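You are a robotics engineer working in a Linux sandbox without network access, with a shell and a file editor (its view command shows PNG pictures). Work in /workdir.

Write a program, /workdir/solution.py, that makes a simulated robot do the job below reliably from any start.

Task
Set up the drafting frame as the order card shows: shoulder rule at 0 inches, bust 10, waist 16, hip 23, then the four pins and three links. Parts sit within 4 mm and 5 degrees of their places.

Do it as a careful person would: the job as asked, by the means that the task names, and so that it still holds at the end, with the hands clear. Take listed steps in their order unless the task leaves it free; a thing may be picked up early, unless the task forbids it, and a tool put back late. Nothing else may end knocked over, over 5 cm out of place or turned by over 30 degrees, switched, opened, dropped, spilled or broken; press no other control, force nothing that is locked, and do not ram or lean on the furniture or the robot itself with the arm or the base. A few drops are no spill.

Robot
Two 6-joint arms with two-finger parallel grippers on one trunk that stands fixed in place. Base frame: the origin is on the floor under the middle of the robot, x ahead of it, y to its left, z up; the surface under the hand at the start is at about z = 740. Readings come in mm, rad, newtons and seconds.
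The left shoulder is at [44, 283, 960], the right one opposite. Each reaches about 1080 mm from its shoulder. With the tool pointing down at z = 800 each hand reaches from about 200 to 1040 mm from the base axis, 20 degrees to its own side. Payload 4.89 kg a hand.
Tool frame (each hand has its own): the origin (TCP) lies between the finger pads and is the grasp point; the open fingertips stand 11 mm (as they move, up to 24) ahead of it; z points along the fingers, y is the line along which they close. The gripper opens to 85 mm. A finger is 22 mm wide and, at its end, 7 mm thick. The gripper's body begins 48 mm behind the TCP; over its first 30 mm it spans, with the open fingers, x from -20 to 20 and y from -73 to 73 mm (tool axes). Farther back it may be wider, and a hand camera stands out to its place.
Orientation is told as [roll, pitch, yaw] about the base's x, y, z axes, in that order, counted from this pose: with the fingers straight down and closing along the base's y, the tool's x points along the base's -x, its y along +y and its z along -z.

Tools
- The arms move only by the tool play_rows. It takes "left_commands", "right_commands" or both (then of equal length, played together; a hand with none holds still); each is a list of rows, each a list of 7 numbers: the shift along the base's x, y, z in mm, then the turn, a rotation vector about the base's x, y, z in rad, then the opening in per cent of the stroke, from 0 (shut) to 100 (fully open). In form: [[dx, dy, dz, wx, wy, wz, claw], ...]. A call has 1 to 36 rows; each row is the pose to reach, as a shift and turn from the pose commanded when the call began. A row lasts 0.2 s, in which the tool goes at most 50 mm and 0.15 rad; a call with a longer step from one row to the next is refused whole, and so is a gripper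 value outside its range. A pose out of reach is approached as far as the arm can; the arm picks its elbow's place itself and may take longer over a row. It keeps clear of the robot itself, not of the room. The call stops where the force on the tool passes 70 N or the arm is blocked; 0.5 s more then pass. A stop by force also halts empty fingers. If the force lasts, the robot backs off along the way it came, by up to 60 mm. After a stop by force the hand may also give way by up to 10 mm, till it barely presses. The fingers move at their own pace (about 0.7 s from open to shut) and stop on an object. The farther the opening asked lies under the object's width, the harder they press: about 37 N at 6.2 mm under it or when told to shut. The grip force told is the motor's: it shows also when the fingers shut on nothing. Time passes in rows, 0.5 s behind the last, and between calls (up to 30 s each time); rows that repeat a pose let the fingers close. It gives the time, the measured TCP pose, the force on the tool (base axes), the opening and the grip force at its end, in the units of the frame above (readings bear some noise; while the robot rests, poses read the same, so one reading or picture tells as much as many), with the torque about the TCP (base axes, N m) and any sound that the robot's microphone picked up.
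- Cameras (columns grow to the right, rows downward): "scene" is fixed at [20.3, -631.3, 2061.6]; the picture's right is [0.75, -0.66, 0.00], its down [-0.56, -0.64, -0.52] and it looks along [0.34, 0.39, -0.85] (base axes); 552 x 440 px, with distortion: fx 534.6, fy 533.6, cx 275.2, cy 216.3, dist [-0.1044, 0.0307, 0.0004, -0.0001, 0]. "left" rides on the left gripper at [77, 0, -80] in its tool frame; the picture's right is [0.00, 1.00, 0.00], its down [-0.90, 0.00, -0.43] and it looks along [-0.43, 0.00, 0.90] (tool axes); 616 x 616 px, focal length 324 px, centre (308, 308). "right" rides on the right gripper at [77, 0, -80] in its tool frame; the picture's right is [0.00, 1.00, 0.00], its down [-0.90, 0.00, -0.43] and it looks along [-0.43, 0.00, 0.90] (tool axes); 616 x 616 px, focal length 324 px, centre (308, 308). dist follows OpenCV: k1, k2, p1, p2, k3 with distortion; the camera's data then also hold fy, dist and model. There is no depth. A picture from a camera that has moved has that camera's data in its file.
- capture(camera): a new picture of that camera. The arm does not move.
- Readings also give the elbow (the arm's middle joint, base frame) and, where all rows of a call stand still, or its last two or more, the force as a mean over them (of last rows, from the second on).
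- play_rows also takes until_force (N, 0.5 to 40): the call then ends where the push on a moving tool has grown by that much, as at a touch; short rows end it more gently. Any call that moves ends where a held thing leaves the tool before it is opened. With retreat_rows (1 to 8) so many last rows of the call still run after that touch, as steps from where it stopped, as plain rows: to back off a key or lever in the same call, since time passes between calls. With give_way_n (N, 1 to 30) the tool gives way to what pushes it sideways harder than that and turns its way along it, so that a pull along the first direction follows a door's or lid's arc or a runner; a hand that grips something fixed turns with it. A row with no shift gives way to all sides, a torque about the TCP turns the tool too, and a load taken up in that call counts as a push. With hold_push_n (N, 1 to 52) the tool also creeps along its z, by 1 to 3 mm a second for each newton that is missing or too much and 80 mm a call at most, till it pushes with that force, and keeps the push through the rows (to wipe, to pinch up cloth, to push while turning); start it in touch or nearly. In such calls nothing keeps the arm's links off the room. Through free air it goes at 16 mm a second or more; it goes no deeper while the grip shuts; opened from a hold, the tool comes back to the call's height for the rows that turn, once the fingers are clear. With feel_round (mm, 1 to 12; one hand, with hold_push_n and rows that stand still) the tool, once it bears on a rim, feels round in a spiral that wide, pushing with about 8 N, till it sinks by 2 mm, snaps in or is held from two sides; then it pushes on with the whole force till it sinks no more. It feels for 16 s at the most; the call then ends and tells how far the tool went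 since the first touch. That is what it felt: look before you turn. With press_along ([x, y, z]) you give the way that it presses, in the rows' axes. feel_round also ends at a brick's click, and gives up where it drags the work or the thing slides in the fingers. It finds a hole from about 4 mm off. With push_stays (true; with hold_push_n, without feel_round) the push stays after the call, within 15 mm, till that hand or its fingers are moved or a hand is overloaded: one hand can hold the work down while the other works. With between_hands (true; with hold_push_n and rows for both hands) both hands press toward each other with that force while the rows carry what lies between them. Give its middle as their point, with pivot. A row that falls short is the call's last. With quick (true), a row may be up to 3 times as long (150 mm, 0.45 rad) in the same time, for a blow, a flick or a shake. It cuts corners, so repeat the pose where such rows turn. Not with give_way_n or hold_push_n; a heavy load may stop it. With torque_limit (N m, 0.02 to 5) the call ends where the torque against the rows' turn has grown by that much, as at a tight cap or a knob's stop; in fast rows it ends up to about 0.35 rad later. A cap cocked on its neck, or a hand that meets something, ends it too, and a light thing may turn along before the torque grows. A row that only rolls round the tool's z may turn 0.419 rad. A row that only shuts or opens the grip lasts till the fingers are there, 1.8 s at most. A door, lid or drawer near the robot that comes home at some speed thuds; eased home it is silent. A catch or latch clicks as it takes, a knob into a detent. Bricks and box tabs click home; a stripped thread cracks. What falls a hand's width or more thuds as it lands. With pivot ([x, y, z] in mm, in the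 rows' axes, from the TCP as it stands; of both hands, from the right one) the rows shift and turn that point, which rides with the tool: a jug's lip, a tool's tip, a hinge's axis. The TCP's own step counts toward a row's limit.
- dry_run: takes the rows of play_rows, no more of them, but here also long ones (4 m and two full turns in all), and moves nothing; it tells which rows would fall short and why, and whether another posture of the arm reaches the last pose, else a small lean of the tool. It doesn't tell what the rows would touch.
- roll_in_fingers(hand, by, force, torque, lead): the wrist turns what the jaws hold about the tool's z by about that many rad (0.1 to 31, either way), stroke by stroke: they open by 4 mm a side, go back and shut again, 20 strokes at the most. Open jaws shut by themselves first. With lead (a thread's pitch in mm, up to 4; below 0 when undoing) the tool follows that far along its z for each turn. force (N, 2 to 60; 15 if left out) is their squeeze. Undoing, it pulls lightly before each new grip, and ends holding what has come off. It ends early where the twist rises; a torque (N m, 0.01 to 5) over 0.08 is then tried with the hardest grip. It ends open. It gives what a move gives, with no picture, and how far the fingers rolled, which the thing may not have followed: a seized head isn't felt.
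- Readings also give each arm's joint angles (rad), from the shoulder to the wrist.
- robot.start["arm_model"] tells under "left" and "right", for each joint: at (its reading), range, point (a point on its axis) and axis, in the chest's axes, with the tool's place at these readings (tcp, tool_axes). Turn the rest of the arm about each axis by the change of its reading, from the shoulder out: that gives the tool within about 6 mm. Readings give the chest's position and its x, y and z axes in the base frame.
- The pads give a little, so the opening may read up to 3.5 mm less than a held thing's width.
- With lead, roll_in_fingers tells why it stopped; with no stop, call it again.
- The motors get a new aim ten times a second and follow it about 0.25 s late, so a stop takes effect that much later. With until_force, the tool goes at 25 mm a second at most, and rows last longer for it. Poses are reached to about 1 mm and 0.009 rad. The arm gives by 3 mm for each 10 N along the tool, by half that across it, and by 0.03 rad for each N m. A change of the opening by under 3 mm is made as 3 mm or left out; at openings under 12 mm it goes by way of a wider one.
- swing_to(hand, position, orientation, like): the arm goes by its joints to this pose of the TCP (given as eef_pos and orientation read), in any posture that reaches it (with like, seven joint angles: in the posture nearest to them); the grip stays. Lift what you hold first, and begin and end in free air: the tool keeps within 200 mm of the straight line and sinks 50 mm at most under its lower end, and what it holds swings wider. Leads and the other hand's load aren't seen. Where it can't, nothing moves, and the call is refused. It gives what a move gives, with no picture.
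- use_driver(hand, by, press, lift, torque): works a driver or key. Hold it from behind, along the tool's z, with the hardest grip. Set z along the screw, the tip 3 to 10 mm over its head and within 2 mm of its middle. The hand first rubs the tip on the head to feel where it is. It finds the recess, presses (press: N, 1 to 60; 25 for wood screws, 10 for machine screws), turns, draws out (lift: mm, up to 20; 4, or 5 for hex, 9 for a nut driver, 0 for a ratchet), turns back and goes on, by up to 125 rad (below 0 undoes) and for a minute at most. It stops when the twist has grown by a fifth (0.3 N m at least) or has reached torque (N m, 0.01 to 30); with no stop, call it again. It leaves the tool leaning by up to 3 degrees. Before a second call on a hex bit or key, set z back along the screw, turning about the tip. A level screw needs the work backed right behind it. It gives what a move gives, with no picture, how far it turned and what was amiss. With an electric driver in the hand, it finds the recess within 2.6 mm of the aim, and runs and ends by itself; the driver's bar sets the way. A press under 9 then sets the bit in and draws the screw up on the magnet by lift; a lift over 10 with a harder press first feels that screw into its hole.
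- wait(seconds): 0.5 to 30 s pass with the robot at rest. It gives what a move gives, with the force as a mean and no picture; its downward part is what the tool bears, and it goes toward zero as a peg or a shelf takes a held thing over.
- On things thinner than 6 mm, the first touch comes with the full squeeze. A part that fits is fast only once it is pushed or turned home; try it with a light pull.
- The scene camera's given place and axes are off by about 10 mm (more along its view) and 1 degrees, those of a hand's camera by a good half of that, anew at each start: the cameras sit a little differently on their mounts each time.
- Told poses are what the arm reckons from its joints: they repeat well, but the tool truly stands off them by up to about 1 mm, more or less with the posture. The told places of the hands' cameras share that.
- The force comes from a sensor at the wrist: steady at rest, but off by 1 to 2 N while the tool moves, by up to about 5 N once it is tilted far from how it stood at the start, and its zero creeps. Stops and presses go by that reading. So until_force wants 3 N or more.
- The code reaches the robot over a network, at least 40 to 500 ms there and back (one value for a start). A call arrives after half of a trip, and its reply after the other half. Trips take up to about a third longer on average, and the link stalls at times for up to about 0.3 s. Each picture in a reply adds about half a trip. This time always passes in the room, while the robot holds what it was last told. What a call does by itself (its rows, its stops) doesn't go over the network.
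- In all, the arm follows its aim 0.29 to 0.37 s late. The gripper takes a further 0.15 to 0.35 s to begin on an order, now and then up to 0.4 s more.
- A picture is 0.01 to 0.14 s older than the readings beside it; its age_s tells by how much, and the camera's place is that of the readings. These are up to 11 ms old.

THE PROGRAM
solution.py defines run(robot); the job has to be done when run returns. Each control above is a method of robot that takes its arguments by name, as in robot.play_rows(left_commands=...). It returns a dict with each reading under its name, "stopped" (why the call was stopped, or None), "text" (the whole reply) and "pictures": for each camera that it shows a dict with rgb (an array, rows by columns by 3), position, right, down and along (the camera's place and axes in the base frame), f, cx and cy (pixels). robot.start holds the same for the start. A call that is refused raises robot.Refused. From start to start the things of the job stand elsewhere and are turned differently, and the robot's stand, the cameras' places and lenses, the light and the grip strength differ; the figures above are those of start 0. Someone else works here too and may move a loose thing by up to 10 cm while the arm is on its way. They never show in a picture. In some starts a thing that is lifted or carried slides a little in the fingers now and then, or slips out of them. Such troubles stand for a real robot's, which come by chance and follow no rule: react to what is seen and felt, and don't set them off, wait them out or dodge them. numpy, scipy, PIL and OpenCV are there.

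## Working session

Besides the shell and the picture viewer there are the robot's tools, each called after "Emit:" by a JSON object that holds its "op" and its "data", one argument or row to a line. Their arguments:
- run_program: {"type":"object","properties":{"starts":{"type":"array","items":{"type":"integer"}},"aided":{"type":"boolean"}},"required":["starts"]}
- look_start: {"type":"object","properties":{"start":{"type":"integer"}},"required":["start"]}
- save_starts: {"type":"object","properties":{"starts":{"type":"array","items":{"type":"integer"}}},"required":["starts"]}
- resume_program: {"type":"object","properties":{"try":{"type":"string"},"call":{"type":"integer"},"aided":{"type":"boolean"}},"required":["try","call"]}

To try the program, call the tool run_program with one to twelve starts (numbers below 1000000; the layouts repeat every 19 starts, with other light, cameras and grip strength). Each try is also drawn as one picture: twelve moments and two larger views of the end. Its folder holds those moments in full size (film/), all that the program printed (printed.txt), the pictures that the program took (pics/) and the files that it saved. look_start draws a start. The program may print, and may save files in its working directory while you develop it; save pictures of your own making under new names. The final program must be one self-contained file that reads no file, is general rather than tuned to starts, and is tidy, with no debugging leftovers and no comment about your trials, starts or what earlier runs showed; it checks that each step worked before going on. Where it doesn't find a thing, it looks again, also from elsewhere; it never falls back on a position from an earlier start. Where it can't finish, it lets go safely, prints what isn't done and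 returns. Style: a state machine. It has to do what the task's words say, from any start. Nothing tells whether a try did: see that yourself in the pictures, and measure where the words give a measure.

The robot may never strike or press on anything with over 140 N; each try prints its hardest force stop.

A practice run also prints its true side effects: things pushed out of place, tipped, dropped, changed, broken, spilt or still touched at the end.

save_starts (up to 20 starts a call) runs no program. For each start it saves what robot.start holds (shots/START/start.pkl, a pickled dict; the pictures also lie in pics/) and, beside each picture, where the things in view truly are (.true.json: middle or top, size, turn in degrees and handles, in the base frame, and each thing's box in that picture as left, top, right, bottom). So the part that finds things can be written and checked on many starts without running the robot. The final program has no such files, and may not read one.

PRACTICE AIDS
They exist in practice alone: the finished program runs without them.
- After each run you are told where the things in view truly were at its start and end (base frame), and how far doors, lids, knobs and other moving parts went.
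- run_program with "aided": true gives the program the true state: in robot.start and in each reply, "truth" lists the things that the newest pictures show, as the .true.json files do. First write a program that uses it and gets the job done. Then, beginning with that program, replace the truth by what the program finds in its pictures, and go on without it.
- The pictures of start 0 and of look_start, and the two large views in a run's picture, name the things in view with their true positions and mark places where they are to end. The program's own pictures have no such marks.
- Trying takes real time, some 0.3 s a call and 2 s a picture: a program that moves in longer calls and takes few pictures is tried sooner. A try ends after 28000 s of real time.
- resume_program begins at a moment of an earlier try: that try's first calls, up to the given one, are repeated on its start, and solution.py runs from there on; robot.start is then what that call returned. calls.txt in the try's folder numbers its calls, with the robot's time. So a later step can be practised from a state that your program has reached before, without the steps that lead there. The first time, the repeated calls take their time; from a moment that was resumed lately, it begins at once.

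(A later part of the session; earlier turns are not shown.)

```bash
cd /workdir && cat src/c_arm.py src/d_bench.py
```

```text
# ------------------------------------------------------------------ the arms

class Arm:
    """One arm: its reach, its moves and its camera."""

    def __init__(self, robot, side):
        self.robot, self.side = robot, side
        self.sign = 1 if side == "left" else -1
        self.reading = robot.start
        self.opening = FULL_GAP
        self.correction = np.eye(4)
        self.board = None
        self.offset = np.zeros(3)
        self.aim = self.told_pose()
        model = robot.start["arm_model"][side]
        points = np.array(model["point"]) + robot.start["chest position"]
        across = np.array(model["axis"][1])

        def span(first, second):
            way = points[second] - points[first]
            return np.linalg.norm(way - across * (way @ across))

        self.base = points[0]
        self.sideways = (points[5] - points[0]) @ across
        self.upper_arm, self.forearm = span(1, 3), span(3, 4)
        self.wrist = abs((points[6] - points[5]) @ model["axis"][5])
        self.tool_length = 100 + np.linalg.norm(np.array(model["tcp"]) - model["point"][6])

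    # What the arm reads

    def told_pose(self):
        pose = shift(*self.reading[self.side + "_eef_pos"])
        pose[:3, :3] = Rotation.from_euler("xyz", self.reading[self.side + "_orientation"]).as_matrix()
        return pose @ DOWN

    def pose(self):
        """The tool's pose in the frame in which this arm's pictures are measured."""
        return shift(*self.offset) @ self.told_pose()

    def commanded(self):
        return shift(*self.offset) @ self.aim

    def gap(self):
        return self.reading[self.side + "_finger_gap"]

    def look(self):
        """Take a picture.  The told places of tool and camera are averaged against their noise."""
        view = View(self.robot.capture(camera=self.side)["pictures"][self.side], self.gap())
        self.offset = (place_of(view.tool) - place_of(self.told_pose())) / 2
        view.told[:3, 3] -= self.offset
        view.remount(self.correction)
        return view

    # What the arm can reach

    def posture(self, pose):
        """The reach to spare (mm), the last joint's angle, the wrist's height and its skew."""
        along = pose[:3, 2]
        wrist = place_of(pose) - self.tool_length * along
        out = wrist - self.base
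        azimuth = (np.arctan2(out[1], out[0])
                   - np.arcsin(np.clip(self.sideways / np.hypot(*out[:2]), -1, 1)))
        across = np.array([-np.sin(azimuth), np.cos(azimuth), 0])
        link = unit(np.cross(along, across))
        out = out - self.wrist * link - self.sideways * across
        roll = np.arctan2(np.cross(link, -pose[:3, 0]) @ -along, link @ -pose[:3, 0])
        spare = min(self.upper_arm + self.forearm - np.linalg.norm(out), np.cross(out, across)[2] - 160)
        return spare, roll, self.base[2] + out[2], abs(along @ across)

    def spare_reach(self, pose):
        """The least margin at a pose (about mm): to the reach, the wrist's stops, the table and the other arm."""
        spare, roll, height, skew = self.posture(pose)
        x, y, _ = moved(pose, (0, 0, -self.tool_length))
        return min(spare, 300 * (2.92 - abs(roll)), 600 * (0.94 - skew),
                   height - NOMINAL_TABLE - 119, 0.75 * x + self.sign * y - 24)

    def yaw_and_tilt(self, pose):
        """An orientation as a tilt (rotation vector) after a yaw within the last joint's range."""
        axis = np.cross([0, 0, -1], pose[:3, 2])
        tilt = unit(axis) * np.arccos(np.clip(-pose[2, 2], -1, 1))
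        yaw = heading(twist([0, 0, 0, *-tilt]) @ pose @ DOWN)
        out = place_of(pose) - self.base
        near = np.arctan2(out[1], out[0]) + self.posture(pose)[1]
        return near + wrapped(yaw - near), tilt

    # Moving

    def play(self, poses, **options):
        """Go through poses, one a row.  Returns why the arm stopped early, or None."""
        poses = [shift(*-self.offset) @ pose for pose in poses]
        while poses:
            rows, turned = [], 0.0
            for before, pose in zip([self.aim] + poses, poses[:36]):
                turned += np.linalg.norm(turn_between(before, pose))
                if turned < 2.9:
                    rows.append([*(place_of(pose) - place_of(self.aim)), *turn_between(self.aim, pose),
                                 100 * self.opening / FULL_GAP])
            self.reading = self.robot.play_rows(**{self.side + "_commands": np.array(rows).tolist()}, **options)
            way, poses = [self.aim] + poses[:len(rows)], poses[len(rows):]
            here = self.told_pose()
            self.aim = way[-1]
            if self.reading["stopped"] or distance(self.aim, here) > 8:
                stages = [blend(a, b, share) for a, b in zip(way, way[1:]) for share in np.linspace(0, 1, 11)]
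                self.aim = min(stages, key=lambda stage: distance(stage, here)
                               + 100 * np.linalg.norm(turn_between(stage, here)))
                if distance(self.aim, here) > 2:
                    self.aim = placed_at(self.aim, place_of(here))
                return self.reading["stopped"] or "fell short"
        return None

    def follow(self, way, speed=45.0, turn_speed=0.13, **options):
        """Go along a list of poses at a speed (mm and rad a row), easing in and out."""
        way = [self.commanded()] + list(way)
        rows = np.cumsum([0] + [max(distance(a, b) / speed, np.linalg.norm(turn_between(a, b)) / turn_speed, 1e-6)
                                for a, b in zip(way, way[1:])])
        count = int(np.ceil(rows[-1])) + (rows[-1] > 2)
        pace = np.ones(count)
        if rows[-1] > 2:
            pace[[0, -1]] = 0.5
        stops = np.interp(pace.cumsum() / pace.sum() * rows[-1], rows, np.arange(len(way)))
        index = np.minimum(stops.astype(int), len(way) - 2)
        return self.play([blend(way[i], way[i + 1], stop - i) for i, stop in zip(index, stops)], **options)

    def go(self, pose, speed=45.0, **options):
        return self.follow([pose], speed, **options)

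    def feel(self, pose, force):
        """Go slowly toward a pose until the push grows by a force.  True if it touched."""
        return bool(self.go(pose, speed=4.0, until_force=force))

    def trim(self):
        """In free air: take part of the difference between aim and reading as lasting."""
        self.aim = blend(self.aim, self.told_pose(), 0.35)

    def settle(self, pose, points, tolerance):
        """Bring points of the tool frame to their level places at a pose, in spite of joint friction.

        Returns why the arm stopped early, or None.
        """
        stopped = self.go(pose, speed=10.0)
        for attempt in range(4):
            error = np.linalg.norm((moved(self.pose(), points) - moved(pose, points))[:, :2], axis=1).max()
            if stopped or error < tolerance * (1 + 0.2 * attempt):
                break
            self.trim()
            loosened = raised(pose, 4) @ twist([1, 1, 0, *(0.012 * (-1) ** attempt * np.ones(3))])
            stopped = self.play([loosened, loosened, pose])
        return stopped

    def set_gap(self, gap):
        if abs(gap - self.opening) > 0.5:
            self.opening = gap
            self.play([self.commanded()] * 2)

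    def view_pose(self, target, range_, yaw=0.0, lean=-10 * DEGREE, roll=0.0, above=15 * DEGREE):
        """A reachable pose that shows a target at a range, so far above the picture's middle."""
        out = unit((np.asarray(target) - self.base) * (1, 1, 0))
        for nearer, stretch in itertools.product((1.0, 0.8), np.arange(0, 46, 7.5) * DEGREE):
            tool = (twist([0, 0, 0, *(stretch * np.cross(out, [0, 0, 1]))])
                    @ pointing_down(yaw, lean) @ spin("x", roll))
            sight = moved(CAMERA_MOUNT, nearer * range_ * np.array([0, -np.sin(above), np.cos(above)]))
            tool = placed_at(tool, target - moved(tool, sight))
            if self.spare_reach(tool) > 15:
                return tool
        return None


# ------------------------------------------------------------------ the things on the bench

class Thing:
    """A part or a fixture; its pose is None as long as it is not known."""

    def __init__(self, name, kind, shape, pose=None):
        self.name, self.kind, self.shape, self.pose = name, kind, shape, pose
        self.placed = False

    def boxes(self):
        return [] if self.pose is None else self.shape.boxes(self.pose)


def footprint(part, pose):
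    """Points all over the underside of a rule or link."""
    x, y, z = part.shape.half
    return moved(pose, [(u, v, -z) for u in np.linspace(-x, x, 65) for v in (-y, 0, y)])


def pin_spread(pose, far):
    """How far off the pose of a pin at rest may be, in its own axes; a lying pin's x points down."""
    if abs(pose[2, 2]) > 0.7:
        return far, far, 0.5, 0.003, 0.003, 0.001
    return 0.5, far, far, 0.1 * far, 0.003, 0.001


def silhouette_overlap(view, gold, counted, pose):
    """Common and joint area of a pin's outline and the gold around it, in the counted pixels."""
    hulls = [pixels for _, pixels in PIN.hulls(view, pose)]
    if not view.sees(place_of(pose)[None])[0]:
        return 0, 0
    pixels, depth = view.project(place_of(pose))
    radius = int(34 * view.focal / depth)
    left, top = np.maximum(pixels.astype(int) - radius, 0)
    window = np.s_[top:int(pixels[1]) + radius, left:int(pixels[0]) + radius]
    drawn = np.zeros(gold[window].shape, np.uint8)
    for hull in hulls:
        cv2.fillConvexPoly(drawn, np.round(8 * (hull - (left, top))).astype(np.int32), 1, shift=3)
    drawn &= counted[window] | gold[window]
    return int((drawn & gold[window]).sum()), int((drawn | gold[window]).sum())


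class Bench:
    """What is known of the things on the table, and how to find them in pictures."""

    def __init__(self):
        self.board = Thing("board", "fixture", BOARD)
        self.rule_tray = Thing("rule tray", "fixture", RULE_TRAY)
        self.link_tray = Thing("link tray", "fixture", LINK_TRAY)
        self.rules = {name: Thing(name + " rule", "rule", rule_shape(RULE_COLOURS[name])) for name in RULE_INCHES}
        spots = {name: (PIN_PLACES[name], station_y(inches)) for name, inches in RULE_INCHES.items()}
        self.links = {name: Thing(name + " link", "link", link_shape(np.hypot(*np.subtract(spots[a], spots[b]))))
                      for name, a, b, _ in LINK_ORDER}
        self.pins = []

    # What stands in the way

    def table(self):
        return NOMINAL_TABLE if self.board.pose is None else self.board.pose[2, 3] - BOARD_SIZE[2]

    def slabs(self):
        return [*self.rules.values(), *self.links.values()]

    def things(self):
        return [self.board, self.rule_tray, self.link_tray, *self.slabs(), *self.pins]

    def part_boxes(self, without=()):
        return [box for part in self.slabs() + self.pins if part not in without for box in part.boxes()]

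    def supports(self, without=()):
        return self.board.boxes() + self.rule_tray.boxes() + self.link_tray.boxes() + self.part_boxes(without)

    def blockers(self, without=()):
        """What can hide an edge; the trays are sunk a little, so as not to hide what lies on them."""
        trays = self.rule_tray.boxes() + self.link_tray.boxes()
        return [Box(raised(box.pose, -1.5), box.half) for box in trays] + self.part_boxes(without)

    def obstacles(self, without=()):
        """Everything to keep clear of, with the table and the room for the card behind the board."""
        boxes = self.supports(without) + [Box(shift(z=self.table() - 200), np.array([3e3, 3e3, 200]))]
        if self.board.pose is not None:
            card = self.board.pose @ shift(*CARD_FOOT) @ spin("y", CARD_LEAN) @ shift(100, 0, 130)
            boxes.append(Box(card, np.array([100.0, CARD_HALF_WIDTH, 180.0])))
        return boxes

    def floor_under(self, points, without=()):
        """The height of whatever is uppermost at the places of some points."""
        heights = np.full(len(points), self.table())
        for box in self.supports(without):
            top = box.pose[2, 3] + np.abs(box.pose[2, :3]) @ box.half
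            level = np.column_stack([points[:, :2], np.full(len(points), box.pose[2, 3])])
            heights = np.where(depth_outside([box], level) < 0, np.maximum(heights, top), heights)
        return heights

    def pin_holes(self):
        """Each hole that can take a pin: the thing that it is in, and the seated pin's pose."""
        holes = [(self.link_tray, x, y) for x, y in LINK_TRAY_HOLES]
        holes += [(rule, x, 0) for rule in self.rules.values() for x in RULE_PIN_HOLES.values()]
        return [(thing, thing.pose @ shift(x, y, thing.shape.half[2] + PIN_COLLAR))
                for thing, x, y in holes if thing.pose is not None]

    # Finding the fixtures

    def spot_cloth(self, views):
        """The board's rough pose from the colour of its cloth, or None."""
        chart = Chart((720, 0, NOMINAL_TABLE + BOARD_SIZE[2]), (400, 650), 4.0)
        value, seen = chart.merge(views, is_cloth)
        value = cv2.morphologyEx(value, cv2.MORPH_CLOSE, np.ones((7, 7), np.uint8))
        size = np.ptp(CLOTH_X), np.ptp(CLOTH_Y)
        score, pose = find_rectangles(chart, value, seen, size, np.arange(-20, 21, 2) * DEGREE,
                                      band=30, coverage=0.5)[0]
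        return pose @ shift(-np.mean(CLOTH_X), -np.mean(CLOTH_Y)) if score > 0.6 else None

    def find_board(self, views, guess):
        """The board's pose, if both the ends and the ticks of its scale bear it out, or None."""
        guess = fit(ROUGH_BOARD, views, guess, (10, 0.1, 0.5, 0.001, 0.001, 0.03), 25).pose
        fits = [fit(BOARD, views, guess @ shift(y=y), (2, 3, 0.5, 0.001, 0.001, 0.01), 3)
                for y in np.arange(-32, 33, 4)]
        best = max(fits, key=lambda found: found.support("ticks") + found.support("end"))
        good = best.support("ticks") > 0.15 and min(best.support("end"), best.support("scale")) > 0.4
        return levelled(best.pose) if good else None

    def find_tray(self, tray, views, centre):
        size = 2 * tray.shape.half
        chart = Chart((*centre[:2], self.table() + size[2]), (300, 300), 3.0)
        value, seen = chart.merge(views, is_tray)
        on_board = depth_outside(self.board.boxes(), chart.points.reshape(-1, 3) * (1, 1, 0)
                                 + (0, 0, self.table() + 1), wider=5) < 0
        value[on_board.reshape(value.shape)] = 0
        angles = heading(self.board.pose) + np.arange(-30, 31, 2) * DEGREE
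        score, pose = find_rectangles(chart, value, seen, size, angles, band=15, coverage=0.6)[0]
        found = fit(tray.shape, views, raised(pose, -size[2] / 2), (8, 8, 0.1, 0.001, 0.001, 0.04), 10,
                    self.part_boxes() + self.board.boxes())
        if score > 0.5 and found.support() > 0.4:
            tray.pose = levelled(found.pose)

    # Finding the parts

    def refit(self, part, views, guess, spread, reach, **options):
        return fit(part.shape, views, guess, spread, reach, self.blockers([part]), **options)

    def refit_at_rest(self, part, views, guess, reach):
        """Fit a loose part near a guess; a rule or link is taken to lie flat unless a tilt fits better."""
        if part.kind == "pin":
            return self.refit(part, views, guess, pin_spread(guess, reach), reach)
        free = self.refit(part, views, guess, (reach, reach, 3, 0.15, 0.03, 0.02), reach)
        flat = levelled(free.pose)
        floor = np.percentile(self.floor_under(footprint(part, flat), [part]), 90)
        if abs(floor + part.shape.half[2] - flat[2, 3]) < 3:
            flat[2, 3] = floor + part.shape.half[2]
        flat = self.refit(part, views, flat, (2, 2, 0.4, 0.003, 0.002, 0.02), 2.5)
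        return flat if flat.merit() > 0.85 * free.merit() else free

    def find_slab(self, part, views, centre):
        """Look for a rule or a link around a place; returns its pose, or None.

        Links differ only in their lengths, so both ends of a link have to be seen.
        """
        size, is_rule = 2 * part.shape.half, part.kind == "rule"
        chart = Chart((*centre[:2], self.table() + 22), (330, 330), 2.0)
        value, seen = chart.merge(views, part.shape.colour)
        places = find_rectangles(chart, value, seen, size, np.arange(0, 180, 2.5) * DEGREE, count=4)
        fits = []
        for score, pose in places:
            if score < max(0.15, 0.5 * places[0][0]):
                break
            guesses = [raised(pose, -size[2] / 2) @ shift(x) @ spin("z", turn)
                       for x in (0, -14, 14) for turn in (0, np.pi)[:1 + is_rule]]
            rough = max((fit(part.shape, views, guess, (8, 6, 6, 0.02, 0.04, 0.04), 9) for guess in guesses),
                        key=Fit.merit)
            fits.append(self.refit_at_rest(part, views, rough.pose, 4))
        fits = [found for found in fits if part.shape.evidence(found) > 0.5
                and sum(found.shows(end) for end in ENDS) >= 2 - is_rule]
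        return max(fits, key=Fit.merit).pose if fits else None

    def pin_guesses(self, view, pixel):
        """The ways in which a pin could rest where a view shows gold at a pixel."""
        attitudes = [(PIN_SHORT, np.eye(4))] + [
            (PIN_RADIUS, spin("z", yaw) @ spin("y", np.pi / 2)) for yaw in np.arange(32) * np.pi / 16]
        spots = np.array([view.on_level(pixel, self.table() + z) for z in (8, 20, 35)])
        solid = self.blockers(self.pins)
        for level in {self.table(), *self.floor_under(spots, self.pins)}:
            for height, attitude in attitudes:
                middle = view.on_level(pixel, level + height + 2.5 * attitude[2, 2]) - 2.5 * attitude[:3, 2]
                if depth_outside(solid, middle[None] - (0, 0, 3))[0] > 0:
                    yield placed_at(attitude, middle)
        for _, pose in self.pin_holes():
            seen_at, depth = view.project(place_of(pose))
            if np.linalg.norm(seen_at - pixel) < 12 * view.focal / depth:
                yield pose

    def gold_in(self, view):
        """A mask of the gold in a view, without the yellow rule."""
        gold = cv2.dilate((is_brass(view.image) > 0.4).astype(np.uint8), np.ones((7, 7), np.uint8))
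        gold = cv2.erode(gold, np.ones((5, 5), np.uint8)) & view.open
        for box in self.rules["bust"].boxes():
            corners = moved(box.pose, (box.half + 1.5) * list(itertools.product((-1, 1), repeat=3)))
            pixels, depth = view.project(corners)
            if depth.min() > 10:
                cv2.fillConvexPoly(gold, cv2.convexHull(pixels.round().astype(np.int32)), 0)
        return gold

    def find_pins(self, views, known):
        """The poses of the pins that the views show, leaving out those near known places.

        A pin stands or lies level, unless it fits much better aslant, as when it leans on an edge.
        """
        golds = [self.gold_in(view) for view in views]
        counted = [view.open & (is_glare(view.image) < 0.5) for view in views]

        def likeness(pose):
            common, joint = np.sum([silhouette_overlap(*each, pose) for each in zip(views, golds, counted)], axis=0)
            return common / max(joint, 1)

        def merit(item):
            return likeness(item.pose) + PIN.evidence(item)

        found, blockers = [], self.blockers(self.pins)
        for view, gold in zip(views, golds):
            thickness = cv2.distanceTransform(gold, cv2.DIST_L2, 3)
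            count, labels, stats, middles = cv2.connectedComponentsWithStats(gold)
            for label in 1 + np.flatnonzero(stats[1:, cv2.CC_STAT_AREA] > 60):
                spot = view.on_level(middles[label], self.table() + 20)
                scale = view.focal / view.project(spot)[1]
                if not (scale > 0.6 and 4 < thickness[labels == label].max() / scale < 15):
                    continue
                rays = unit(np.reshape([*known, *(place_of(pose) for pose in found)], (-1, 3)) - view.eye)
                if (np.linalg.norm(rays - unit(spot - view.eye), axis=1) * view.focal / scale < 12).any():
                    continue
                guesses = sorted(self.pin_guesses(view, middles[label]), key=likeness, reverse=True)
                fits = [fit(PIN, views, guess, pin_spread(guess, 2.0), 3.5, blockers) for guess in guesses[:4]]
                best = max(fits, key=merit)
                if merit(best) < 1.5 and len(views) > 1:
                    aslant = max((fit(PIN, views, level.pose @ spin("y", tilt), (3, 3, 3, 0.2, 0.2, 0.001), 5, blockers)
                                  for level in fits for tilt in (-0.7, -0.35, 0, 0.35, 0.7)), key=merit)
                    best = aslant if merit(aslant) > merit(best) + 0.12 else best
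                if likeness(best.pose) > 0.5 and PIN.evidence(best) > PIN.enough:
                    found.append(best.pose)
        return found

    def update(self, views, centre):
        """Bring what is known of the loose things up to date with views of a place."""
        for tray, side in ((self.rule_tray, 1), (self.link_tray, -1)):
            if 380 < side * moved(inverse(self.board.pose), centre)[1] < 620:
                self.find_tray(tray, views, centre)
        for part in self.slabs():
            if not part.placed and part.pose is not None and views[0].sees(place_of(part.pose)[None])[0]:
                found = self.refit_at_rest(part, views, part.pose, 4)
                part.pose = found.pose if part.shape.evidence(found) > 0.5 else None
        for part in self.slabs():
            if part.pose is None:
                part.pose = self.find_slab(part, views, centre)
        self.pins = [pin for pin in self.pins if pin.placed or (
            pin.pose is not None and np.linalg.norm(place_of(pin.pose)[:2] - centre[:2]) > 200)]
        known = [place_of(pin.pose) for pin in self.pins]
        self.pins += [Thing("pin", "pin", PIN, pose) for pose in self.find_pins(views, known)]
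```

```bash
cd /workdir && cat src/e_plan.py
```

```text
# ------------------------------------------------------------------ planning

# A grip is the tool's pose in the part's frame, with the opening on the way in and out.
# Only a grip that lets the camera see the holes can be used to fit a part in its place.
# Where the fingers stand out under the part, it has to be let go so much short of its seat.
Grip = namedtuple("Grip", "pose width gap cost for_fitting short", defaults=[0.0])

# A site is a pose for a part, the thing by which it is found, and how far the part sinks in.
Site = namedtuple("Site", "pose anchor entry")

Move = namedtuple("Move", "cost arm grip pick site place")

STAGING_COST = 6.0


def low_corner(width, lean):
    """The pad's lowest corner from the TCP, in a level frame with the camera on its -x side."""
    return moved(pointing_down(0, lean), (PAD_HALF * np.sign(lean), 0, fingertip(width)))


def grips_across(part, holds):
    """Grips across a rule or link at holds (x, yaw, lean, cost, for_fitting), more or less deep and wide."""
    half = part.shape.half
    width = 2 * half[1]
    grips = []
    for (x, yaw, lean, cost, for_fitting), (clear, room, extra) in itertools.product(
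            holds, ((1.5, 16, 0.0), (1.5, 8, 1.0), (3.5, 12, 1.0), (5.0, 8, 2.5))):
        corner = low_corner(width, lean)
        tool = shift(x - fingertip(width) * np.sin(lean), 0, clear - half[2] - corner[2])
        grips.append(Grip(tool @ pointing_down(yaw, lean), width, width + room, cost + extra, for_fitting))
    return grips


def slab_grips(part):
    if part.kind == "rule":
        near = RULE_STUD_HOLES[0] + 85
        holds = [(near, 0, 0, 0.0, True), (near + 14, 0, 0, 0.6, True), (near - 14, 0, 0, 0.8, True)]
        holds += [(x, yaw, 0, 1.0 + abs(x) / 100, False) for x in (0, -45, 45, -90, 90) for yaw in (0, np.pi)]
    else:
        near = min(0, LINK_OVERHANG + 88 - part.shape.half[0])
        holds = [(near, 0, 0, 0.0, True), (near / 2, 0, -12 * DEGREE, 0.6, True),
                 (0, 0, -22 * DEGREE, 1.4, True), (near - 28, 0, 0, 0.8, True)]
        holds += [(x, 0, 0, 1.0 + abs(x) / 100, False) for x in (0, 30, 60)]
    return grips_across(part, holds)


def pin_grips():
    """Grips on the collar: from above, leaning for more reach, and aslant for a lying pin."""
    width, low = 2 * PIN_RADIUS, 1.3 - PIN_COLLAR
    holds = [(0, (x, 0, low), 0.15 * abs(x)) for x in (0, -4, 4)] + [(0, (0, 0, low + 3.5), 2.0)]
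    holds += [(lean, (-5 * np.sign(lean), 0, low), cost)
              for lean, cost in ((15, 1.0), (26, 1.8), (-15, 2.0), (-26, 4.0))]
    holds += [(-60, (4.0 + 0.8 * step, 0, -8.0 - 0.5 * step), 4.0 + 0.8 * step) for step in range(3)]
    grips = []
    for (lean, corner, cost), (room, extra) in itertools.product(holds, ((16, 0.0), (8, 1.0))):
        tool = shift(*(corner - low_corner(width, lean * DEGREE))) @ pointing_down(0, lean * DEGREE)
        grips.append(Grip(tool, width, width + room, cost + extra, lean > -45, max(0.0, low - corner[2])))
    return grips + lying_pin_grips()


def lying_pin_grips():
    """Grips that only shift a lying or leaning pin: across its collar or a shaft, or from end to end."""
    length, middle = PIN_LONG + PIN_SHORT, (PIN_LONG - PIN_SHORT) / 2
    across = ((2 * PIN_RADIUS, 0, 16, 0.0), (2 * PIN_RADIUS, -7, 8, 1.5), (2 * PIN_RADIUS, 7, 8, 1.5),
              (PIN_SHAFT, 20, 10, 2.5), (PIN_SHAFT, 29, 10, 3.5), (PIN_SHAFT, -19, 10, 4.5))
    holds = [(width, shift(x), room, cost) for width, x, room, cost in across]
    holds += [(2 * PIN_RADIUS, spin("y", lean * DEGREE), 12, 1.0 + abs(lean) / 20) for lean in (-40, -20, 20, 40)]
    holds += [(length, shift(middle, y) @ spin("z", np.pi / 2), 10, 3.0 + abs(y) / 5) for y in (0, -5, 5)]
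    grips = []
    for (width, frame, room, cost), yaw in itertools.product(holds, (0, np.pi)):
        tool = frame @ shift(z=fingertip(width) + 2.5 - PIN_RADIUS) @ pointing_down(yaw)
        grips.append(Grip(spin("y", -np.pi / 2) @ tool, width, width + room, cost, False, 9 * abs(frame[0, 2])))
    return grips


def like_poses(part, pose):
    """The poses that a part's symmetry makes alike."""
    count = {"rule": 1, "link": 2, "pin": 24}[part.kind]
    if part.kind == "pin" and abs(pose[2, 2]) < 0.7:
        across = unit(np.cross([0, 0, 1], pose[:3, 2]))
        pose = pose.copy()
        pose[:3, 0], pose[:3, 1] = np.cross(across, pose[:3, 2]), across
        count = 2
    return [pose @ spin("z", turn) for turn in np.arange(count) * 2 * np.pi / count]


def key_points(part):
    """The points of a part that have to meet studs, pins or a hole, in its own frame."""
    if part.kind == "pin":
        return np.array([(0, 0, -PIN_SHORT)])
    x, _, z = part.shape.half
    xs = RULE_STUD_HOLES if part.kind == "rule" else (LINK_OVERHANG - x, x - LINK_OVERHANG)
    return np.array([(u, 0, -z) for u in xs])


def misfit(part, pose, goal):
    """How far a part's key points lie beside their places, and how far above them."""
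    points = key_points(part)
    away = moved(pose, points) - moved(goal, points)
    if part.kind == "link":
        away -= np.outer(np.clip(away @ goal[:3, 0], -2, 2), goal[:3, 0])
    return np.linalg.norm(away[:, :2], axis=1).max(), away[:, 2].max()


def outline_points(part):
    """Points all over a part, in its own frame."""
    signs = np.array(list(itertools.product((-1, 1), repeat=3))).reshape(2, 2, 2, 3)
    return np.vstack([moved(box.pose, surface_points(signs * box.half, 8.0))
                      for box in part.shape.boxes(np.eye(4))])


def boxes_near(boxes, points, margin):
    low, high = points.min(axis=0) - margin, points.max(axis=0) + margin
    spans = [np.abs(box.pose[:3, :3]) @ box.half for box in boxes]
    return [box for box, span in zip(boxes, spans)
            if (box.pose[:3, 3] + span > low).all() and (box.pose[:3, 3] - span < high).all()]


def hand_is_clear(tool, gaps, boxes, wider):
    for gap in gaps:
        points, room = hand_points(round(gap))
        points = moved(tool, points)
        if (depth_outside(boxes_near(boxes, points, 15), points, wider) < room).any():
            return False
    return True


class Planner:
    """Chooses arms, grips, stopping places and ways through the air."""

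    def __init__(self, bench, arms):
        self.bench, self.arms = bench, arms

    def hold_at(self, arm, part, pose, grip, boxes):
        """The cheapest way for an arm to hold a part at a pose: (cost, the part's pose) or None."""
        options = []
        for like in like_poses(part, pose):
            tool = like @ grip.pose
            spare = min(arm.spare_reach(tool), arm.spare_reach(raised(tool, 55)))
            if spare > 6:
                options.append((1.5 * ramp(spare, 50, 6) + 0.1 * arm.posture(tool)[1] ** 2, like))
        best = None
        for cost, like in sorted(options, key=lambda option: option[0]):
            if best and cost > best[0]:
                break
            for wider, extra in ((4.0, 0.0), (0.7, 1.0)):
                if hand_is_clear(like @ grip.pose, (grip.gap, grip.width), boxes, wider):
                    best = min(best or (np.inf,), (cost + extra, like), key=lambda option: option[0])
                    break
        return best

    def can_put(self, arm, part, tool, width):
        """Whether a tool pose is safe, allowing for fingertips that touch down just before the part."""
        return (arm.spare_reach(tool) > -15
                and hand_is_clear(raised(tool, 6), (width,), self.bench.obstacles([part]), -1.0))

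    def resting_sites(self, part):
        """Places on the board where a part can wait for another grip or for the other arm."""
        bench = self.bench
        if part.kind == "pin":
            wanted = [bench.rules[name].pose @ shift(x) for name, x in PIN_PLACES.items()]
            taken = wanted + [pin.pose for pin in bench.pins if pin.pose is not None]
            sites = [Site(pose, thing, PIN_SHORT - PIN_COLLAR) for thing, pose in bench.pin_holes()]
            sites += [Site(bench.board.pose @ shift(x, y, PIN_RADIUS) @ spin("z", yaw) @ spin("y", np.pi / 2), None, 0.0)
                      for x, y in ((-30, 165), (-30, -203)) for yaw in np.arange(8) * np.pi / 4]
            return [site for site in sites if all(distance(site.pose, other) > 30 for other in taken)]
        sites = []
        for x, y in itertools.product((-50, 0, 50), (-150, -40, 60, 160)):
            pose = bench.board.pose @ shift(x, y) @ spin("z", np.pi / 2)
            heights = bench.floor_under(footprint(part, pose @ shift(y=-6)), [part])
            heights = np.maximum(heights, bench.floor_under(footprint(part, pose @ shift(y=6)), [part]))
            bearing = np.flatnonzero(heights > heights.max() - 1.5) / len(heights)
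            if bearing.min() < 0.38 and bearing.max() > 0.62 and heights.max() < pose[2, 3] + RULE_SIZE[2] + 2:
                pose = raised(pose, heights.max() - pose[2, 3] + part.shape.half[2])
                sites += [Site(pose @ spin("z", turn), None, 0.0) for turn in (0, np.pi)[:1 + (part.kind == "rule")]]
        return sites

    def plan(self, part, goal, shunned=()):
        """The first move of the cheapest chain of up to three that brings a part to its goal, or None.

        The move bears the cost of the whole chain.  Shunned grips have been tried without success.
        """
        boxes = self.bench.obstacles([part])
        grips = pin_grips() if part.kind == "pin" else slab_grips(part)
        sites = [goal, *self.resting_sites(part)]

        @functools.lru_cache(maxsize=None)
        def hold(number, side, kind, short):
            pose = part.pose if number is None else sites[number].pose
            found = self.hold_at(self.arms[side], part, raised(pose, short), grips[kind], boxes)
            return found and (found[0], raised(found[1], -short))

        def shunning(side, grip):
            return 0.25 * sum(1 + np.allclose(grip.pose, tried) for other, tried in shunned
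                              if other == side and np.allclose(grip.pose[:3, :3], tried[:3, :3])) ** 2

        @functools.lru_cache(maxsize=None)
        def best_move(source, target):
            best = None
            for kind, side in itertools.product(np.argsort([grip.cost for grip in grips]), self.arms):
                grip = grips[kind]
                if (best and grip.cost > best.cost) or (target == 0 and not grip.for_fitting):
                    continue
                pick = hold(source, side, kind, 0.0)
                place = pick and hold(target, side, kind, grip.short)
                if place:
                    cost = grip.cost + pick[0] + place[0] + distance(pick[1], place[1]) / 1000
                    cost += shunning(side, grip) if source is None else 0.0
                    if not best or cost < best.cost:
                        best = Move(cost, self.arms[side], grip, pick[1], sites[target], place[1])
            return best

        chains = []
        for stops in range(3):
            if chains and min(move.cost for move in chains) < STAGING_COST * stops + 3:
                break
            for way in itertools.permutations(range(1, len(sites)), stops):
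                moves = list(itertools.takewhile(bool, map(best_move, (None, *way), (*way, 0))))
                if len(moves) > stops:
                    chains.append(moves[0]._replace(cost=sum(move.cost for move in moves) + STAGING_COST * stops))
            if chains and stops:
                break
        return min(chains, key=lambda move: move.cost, default=None)

    def pinch(self, rule, pose, name):
        """A grip far from the studs by which a rule can be pinched into a pose: (arm, grip) or None."""
        boxes = self.bench.obstacles([rule])
        grips = grips_across(rule, [(x, 0, 0, abs(x - PIN_PLACES[name]) / 100, False) for x in range(-10, 151, 20)])
        options = [(grip.cost + hold[0] + distance(pose, shift(*arm.base)) / 300, arm, grip)
                   for arm in self.arms.values() for grip in grips if grip.gap > grip.width + 10
                   for hold in [self.hold_at(arm, rule, pose, grip, boxes)] if hold]
        return min(options, key=lambda option: option[0])[1:] if options else None

    def route(self, arm, goal, part=None, held=None):
        """Poses that lead up, across and down to a goal, clear of all that is known; or None."""
        start = arm.commanded()
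        points = hand_points(int(round(arm.gap() / 8) * 8))[0][::2]
        middle = np.zeros(3)
        if part:
            points, middle = np.vstack([points, moved(held, outline_points(part))]), place_of(held)
        boxes = self.bench.obstacles([part])
        (yaw_from, tilt_from), (yaw_to, tilt_to) = arm.yaw_and_tilt(start), arm.yaw_and_tilt(goal)
        first, last = moved(start, middle), moved(goal, middle)
        count = int(max(np.linalg.norm(last - first) / 15, abs(yaw_to - yaw_from) / 0.1,
                        np.linalg.norm(tilt_to - tilt_from) / 0.1)) + 2
        inward = unit((arm.base - (first + last) / 2) * (1, 1, 0))
        clear = 9.0 if part else 25.0
        for bulge, height in itertools.product((0, 50, 110, 180), (42, 55, 70, 90, 120)):
            way = []
            for share in np.linspace(0, 1, count):
                tool = (twist([0, 0, 0, *(tilt_from + share * (tilt_to - tilt_from))])
                        @ pointing_down(yaw_from + share * (yaw_to - yaw_from)))
                place = first + share * (last - first) + bulge * np.sin(np.pi * share) * inward
                tool = placed_at(tool, place - moved(tool, middle))
                lift = max(0.0, self.bench.table() + height + (0 if part else 30) - moved(tool, points)[:, 2].min())
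                tool = raised(tool, lift)
                swept = moved(tool, points)
                least = clear * min(1.0, 0.1 + min(share, 1 - share) * count / 3)
                if (arm.spare_reach(tool) < 0 and 0 < share < 1
                        or depth_outside(boxes_near(boxes, swept, clear), swept).min() < least):
                    break
                way.append(tool)
            else:
                return way + [goal]
        return None
```

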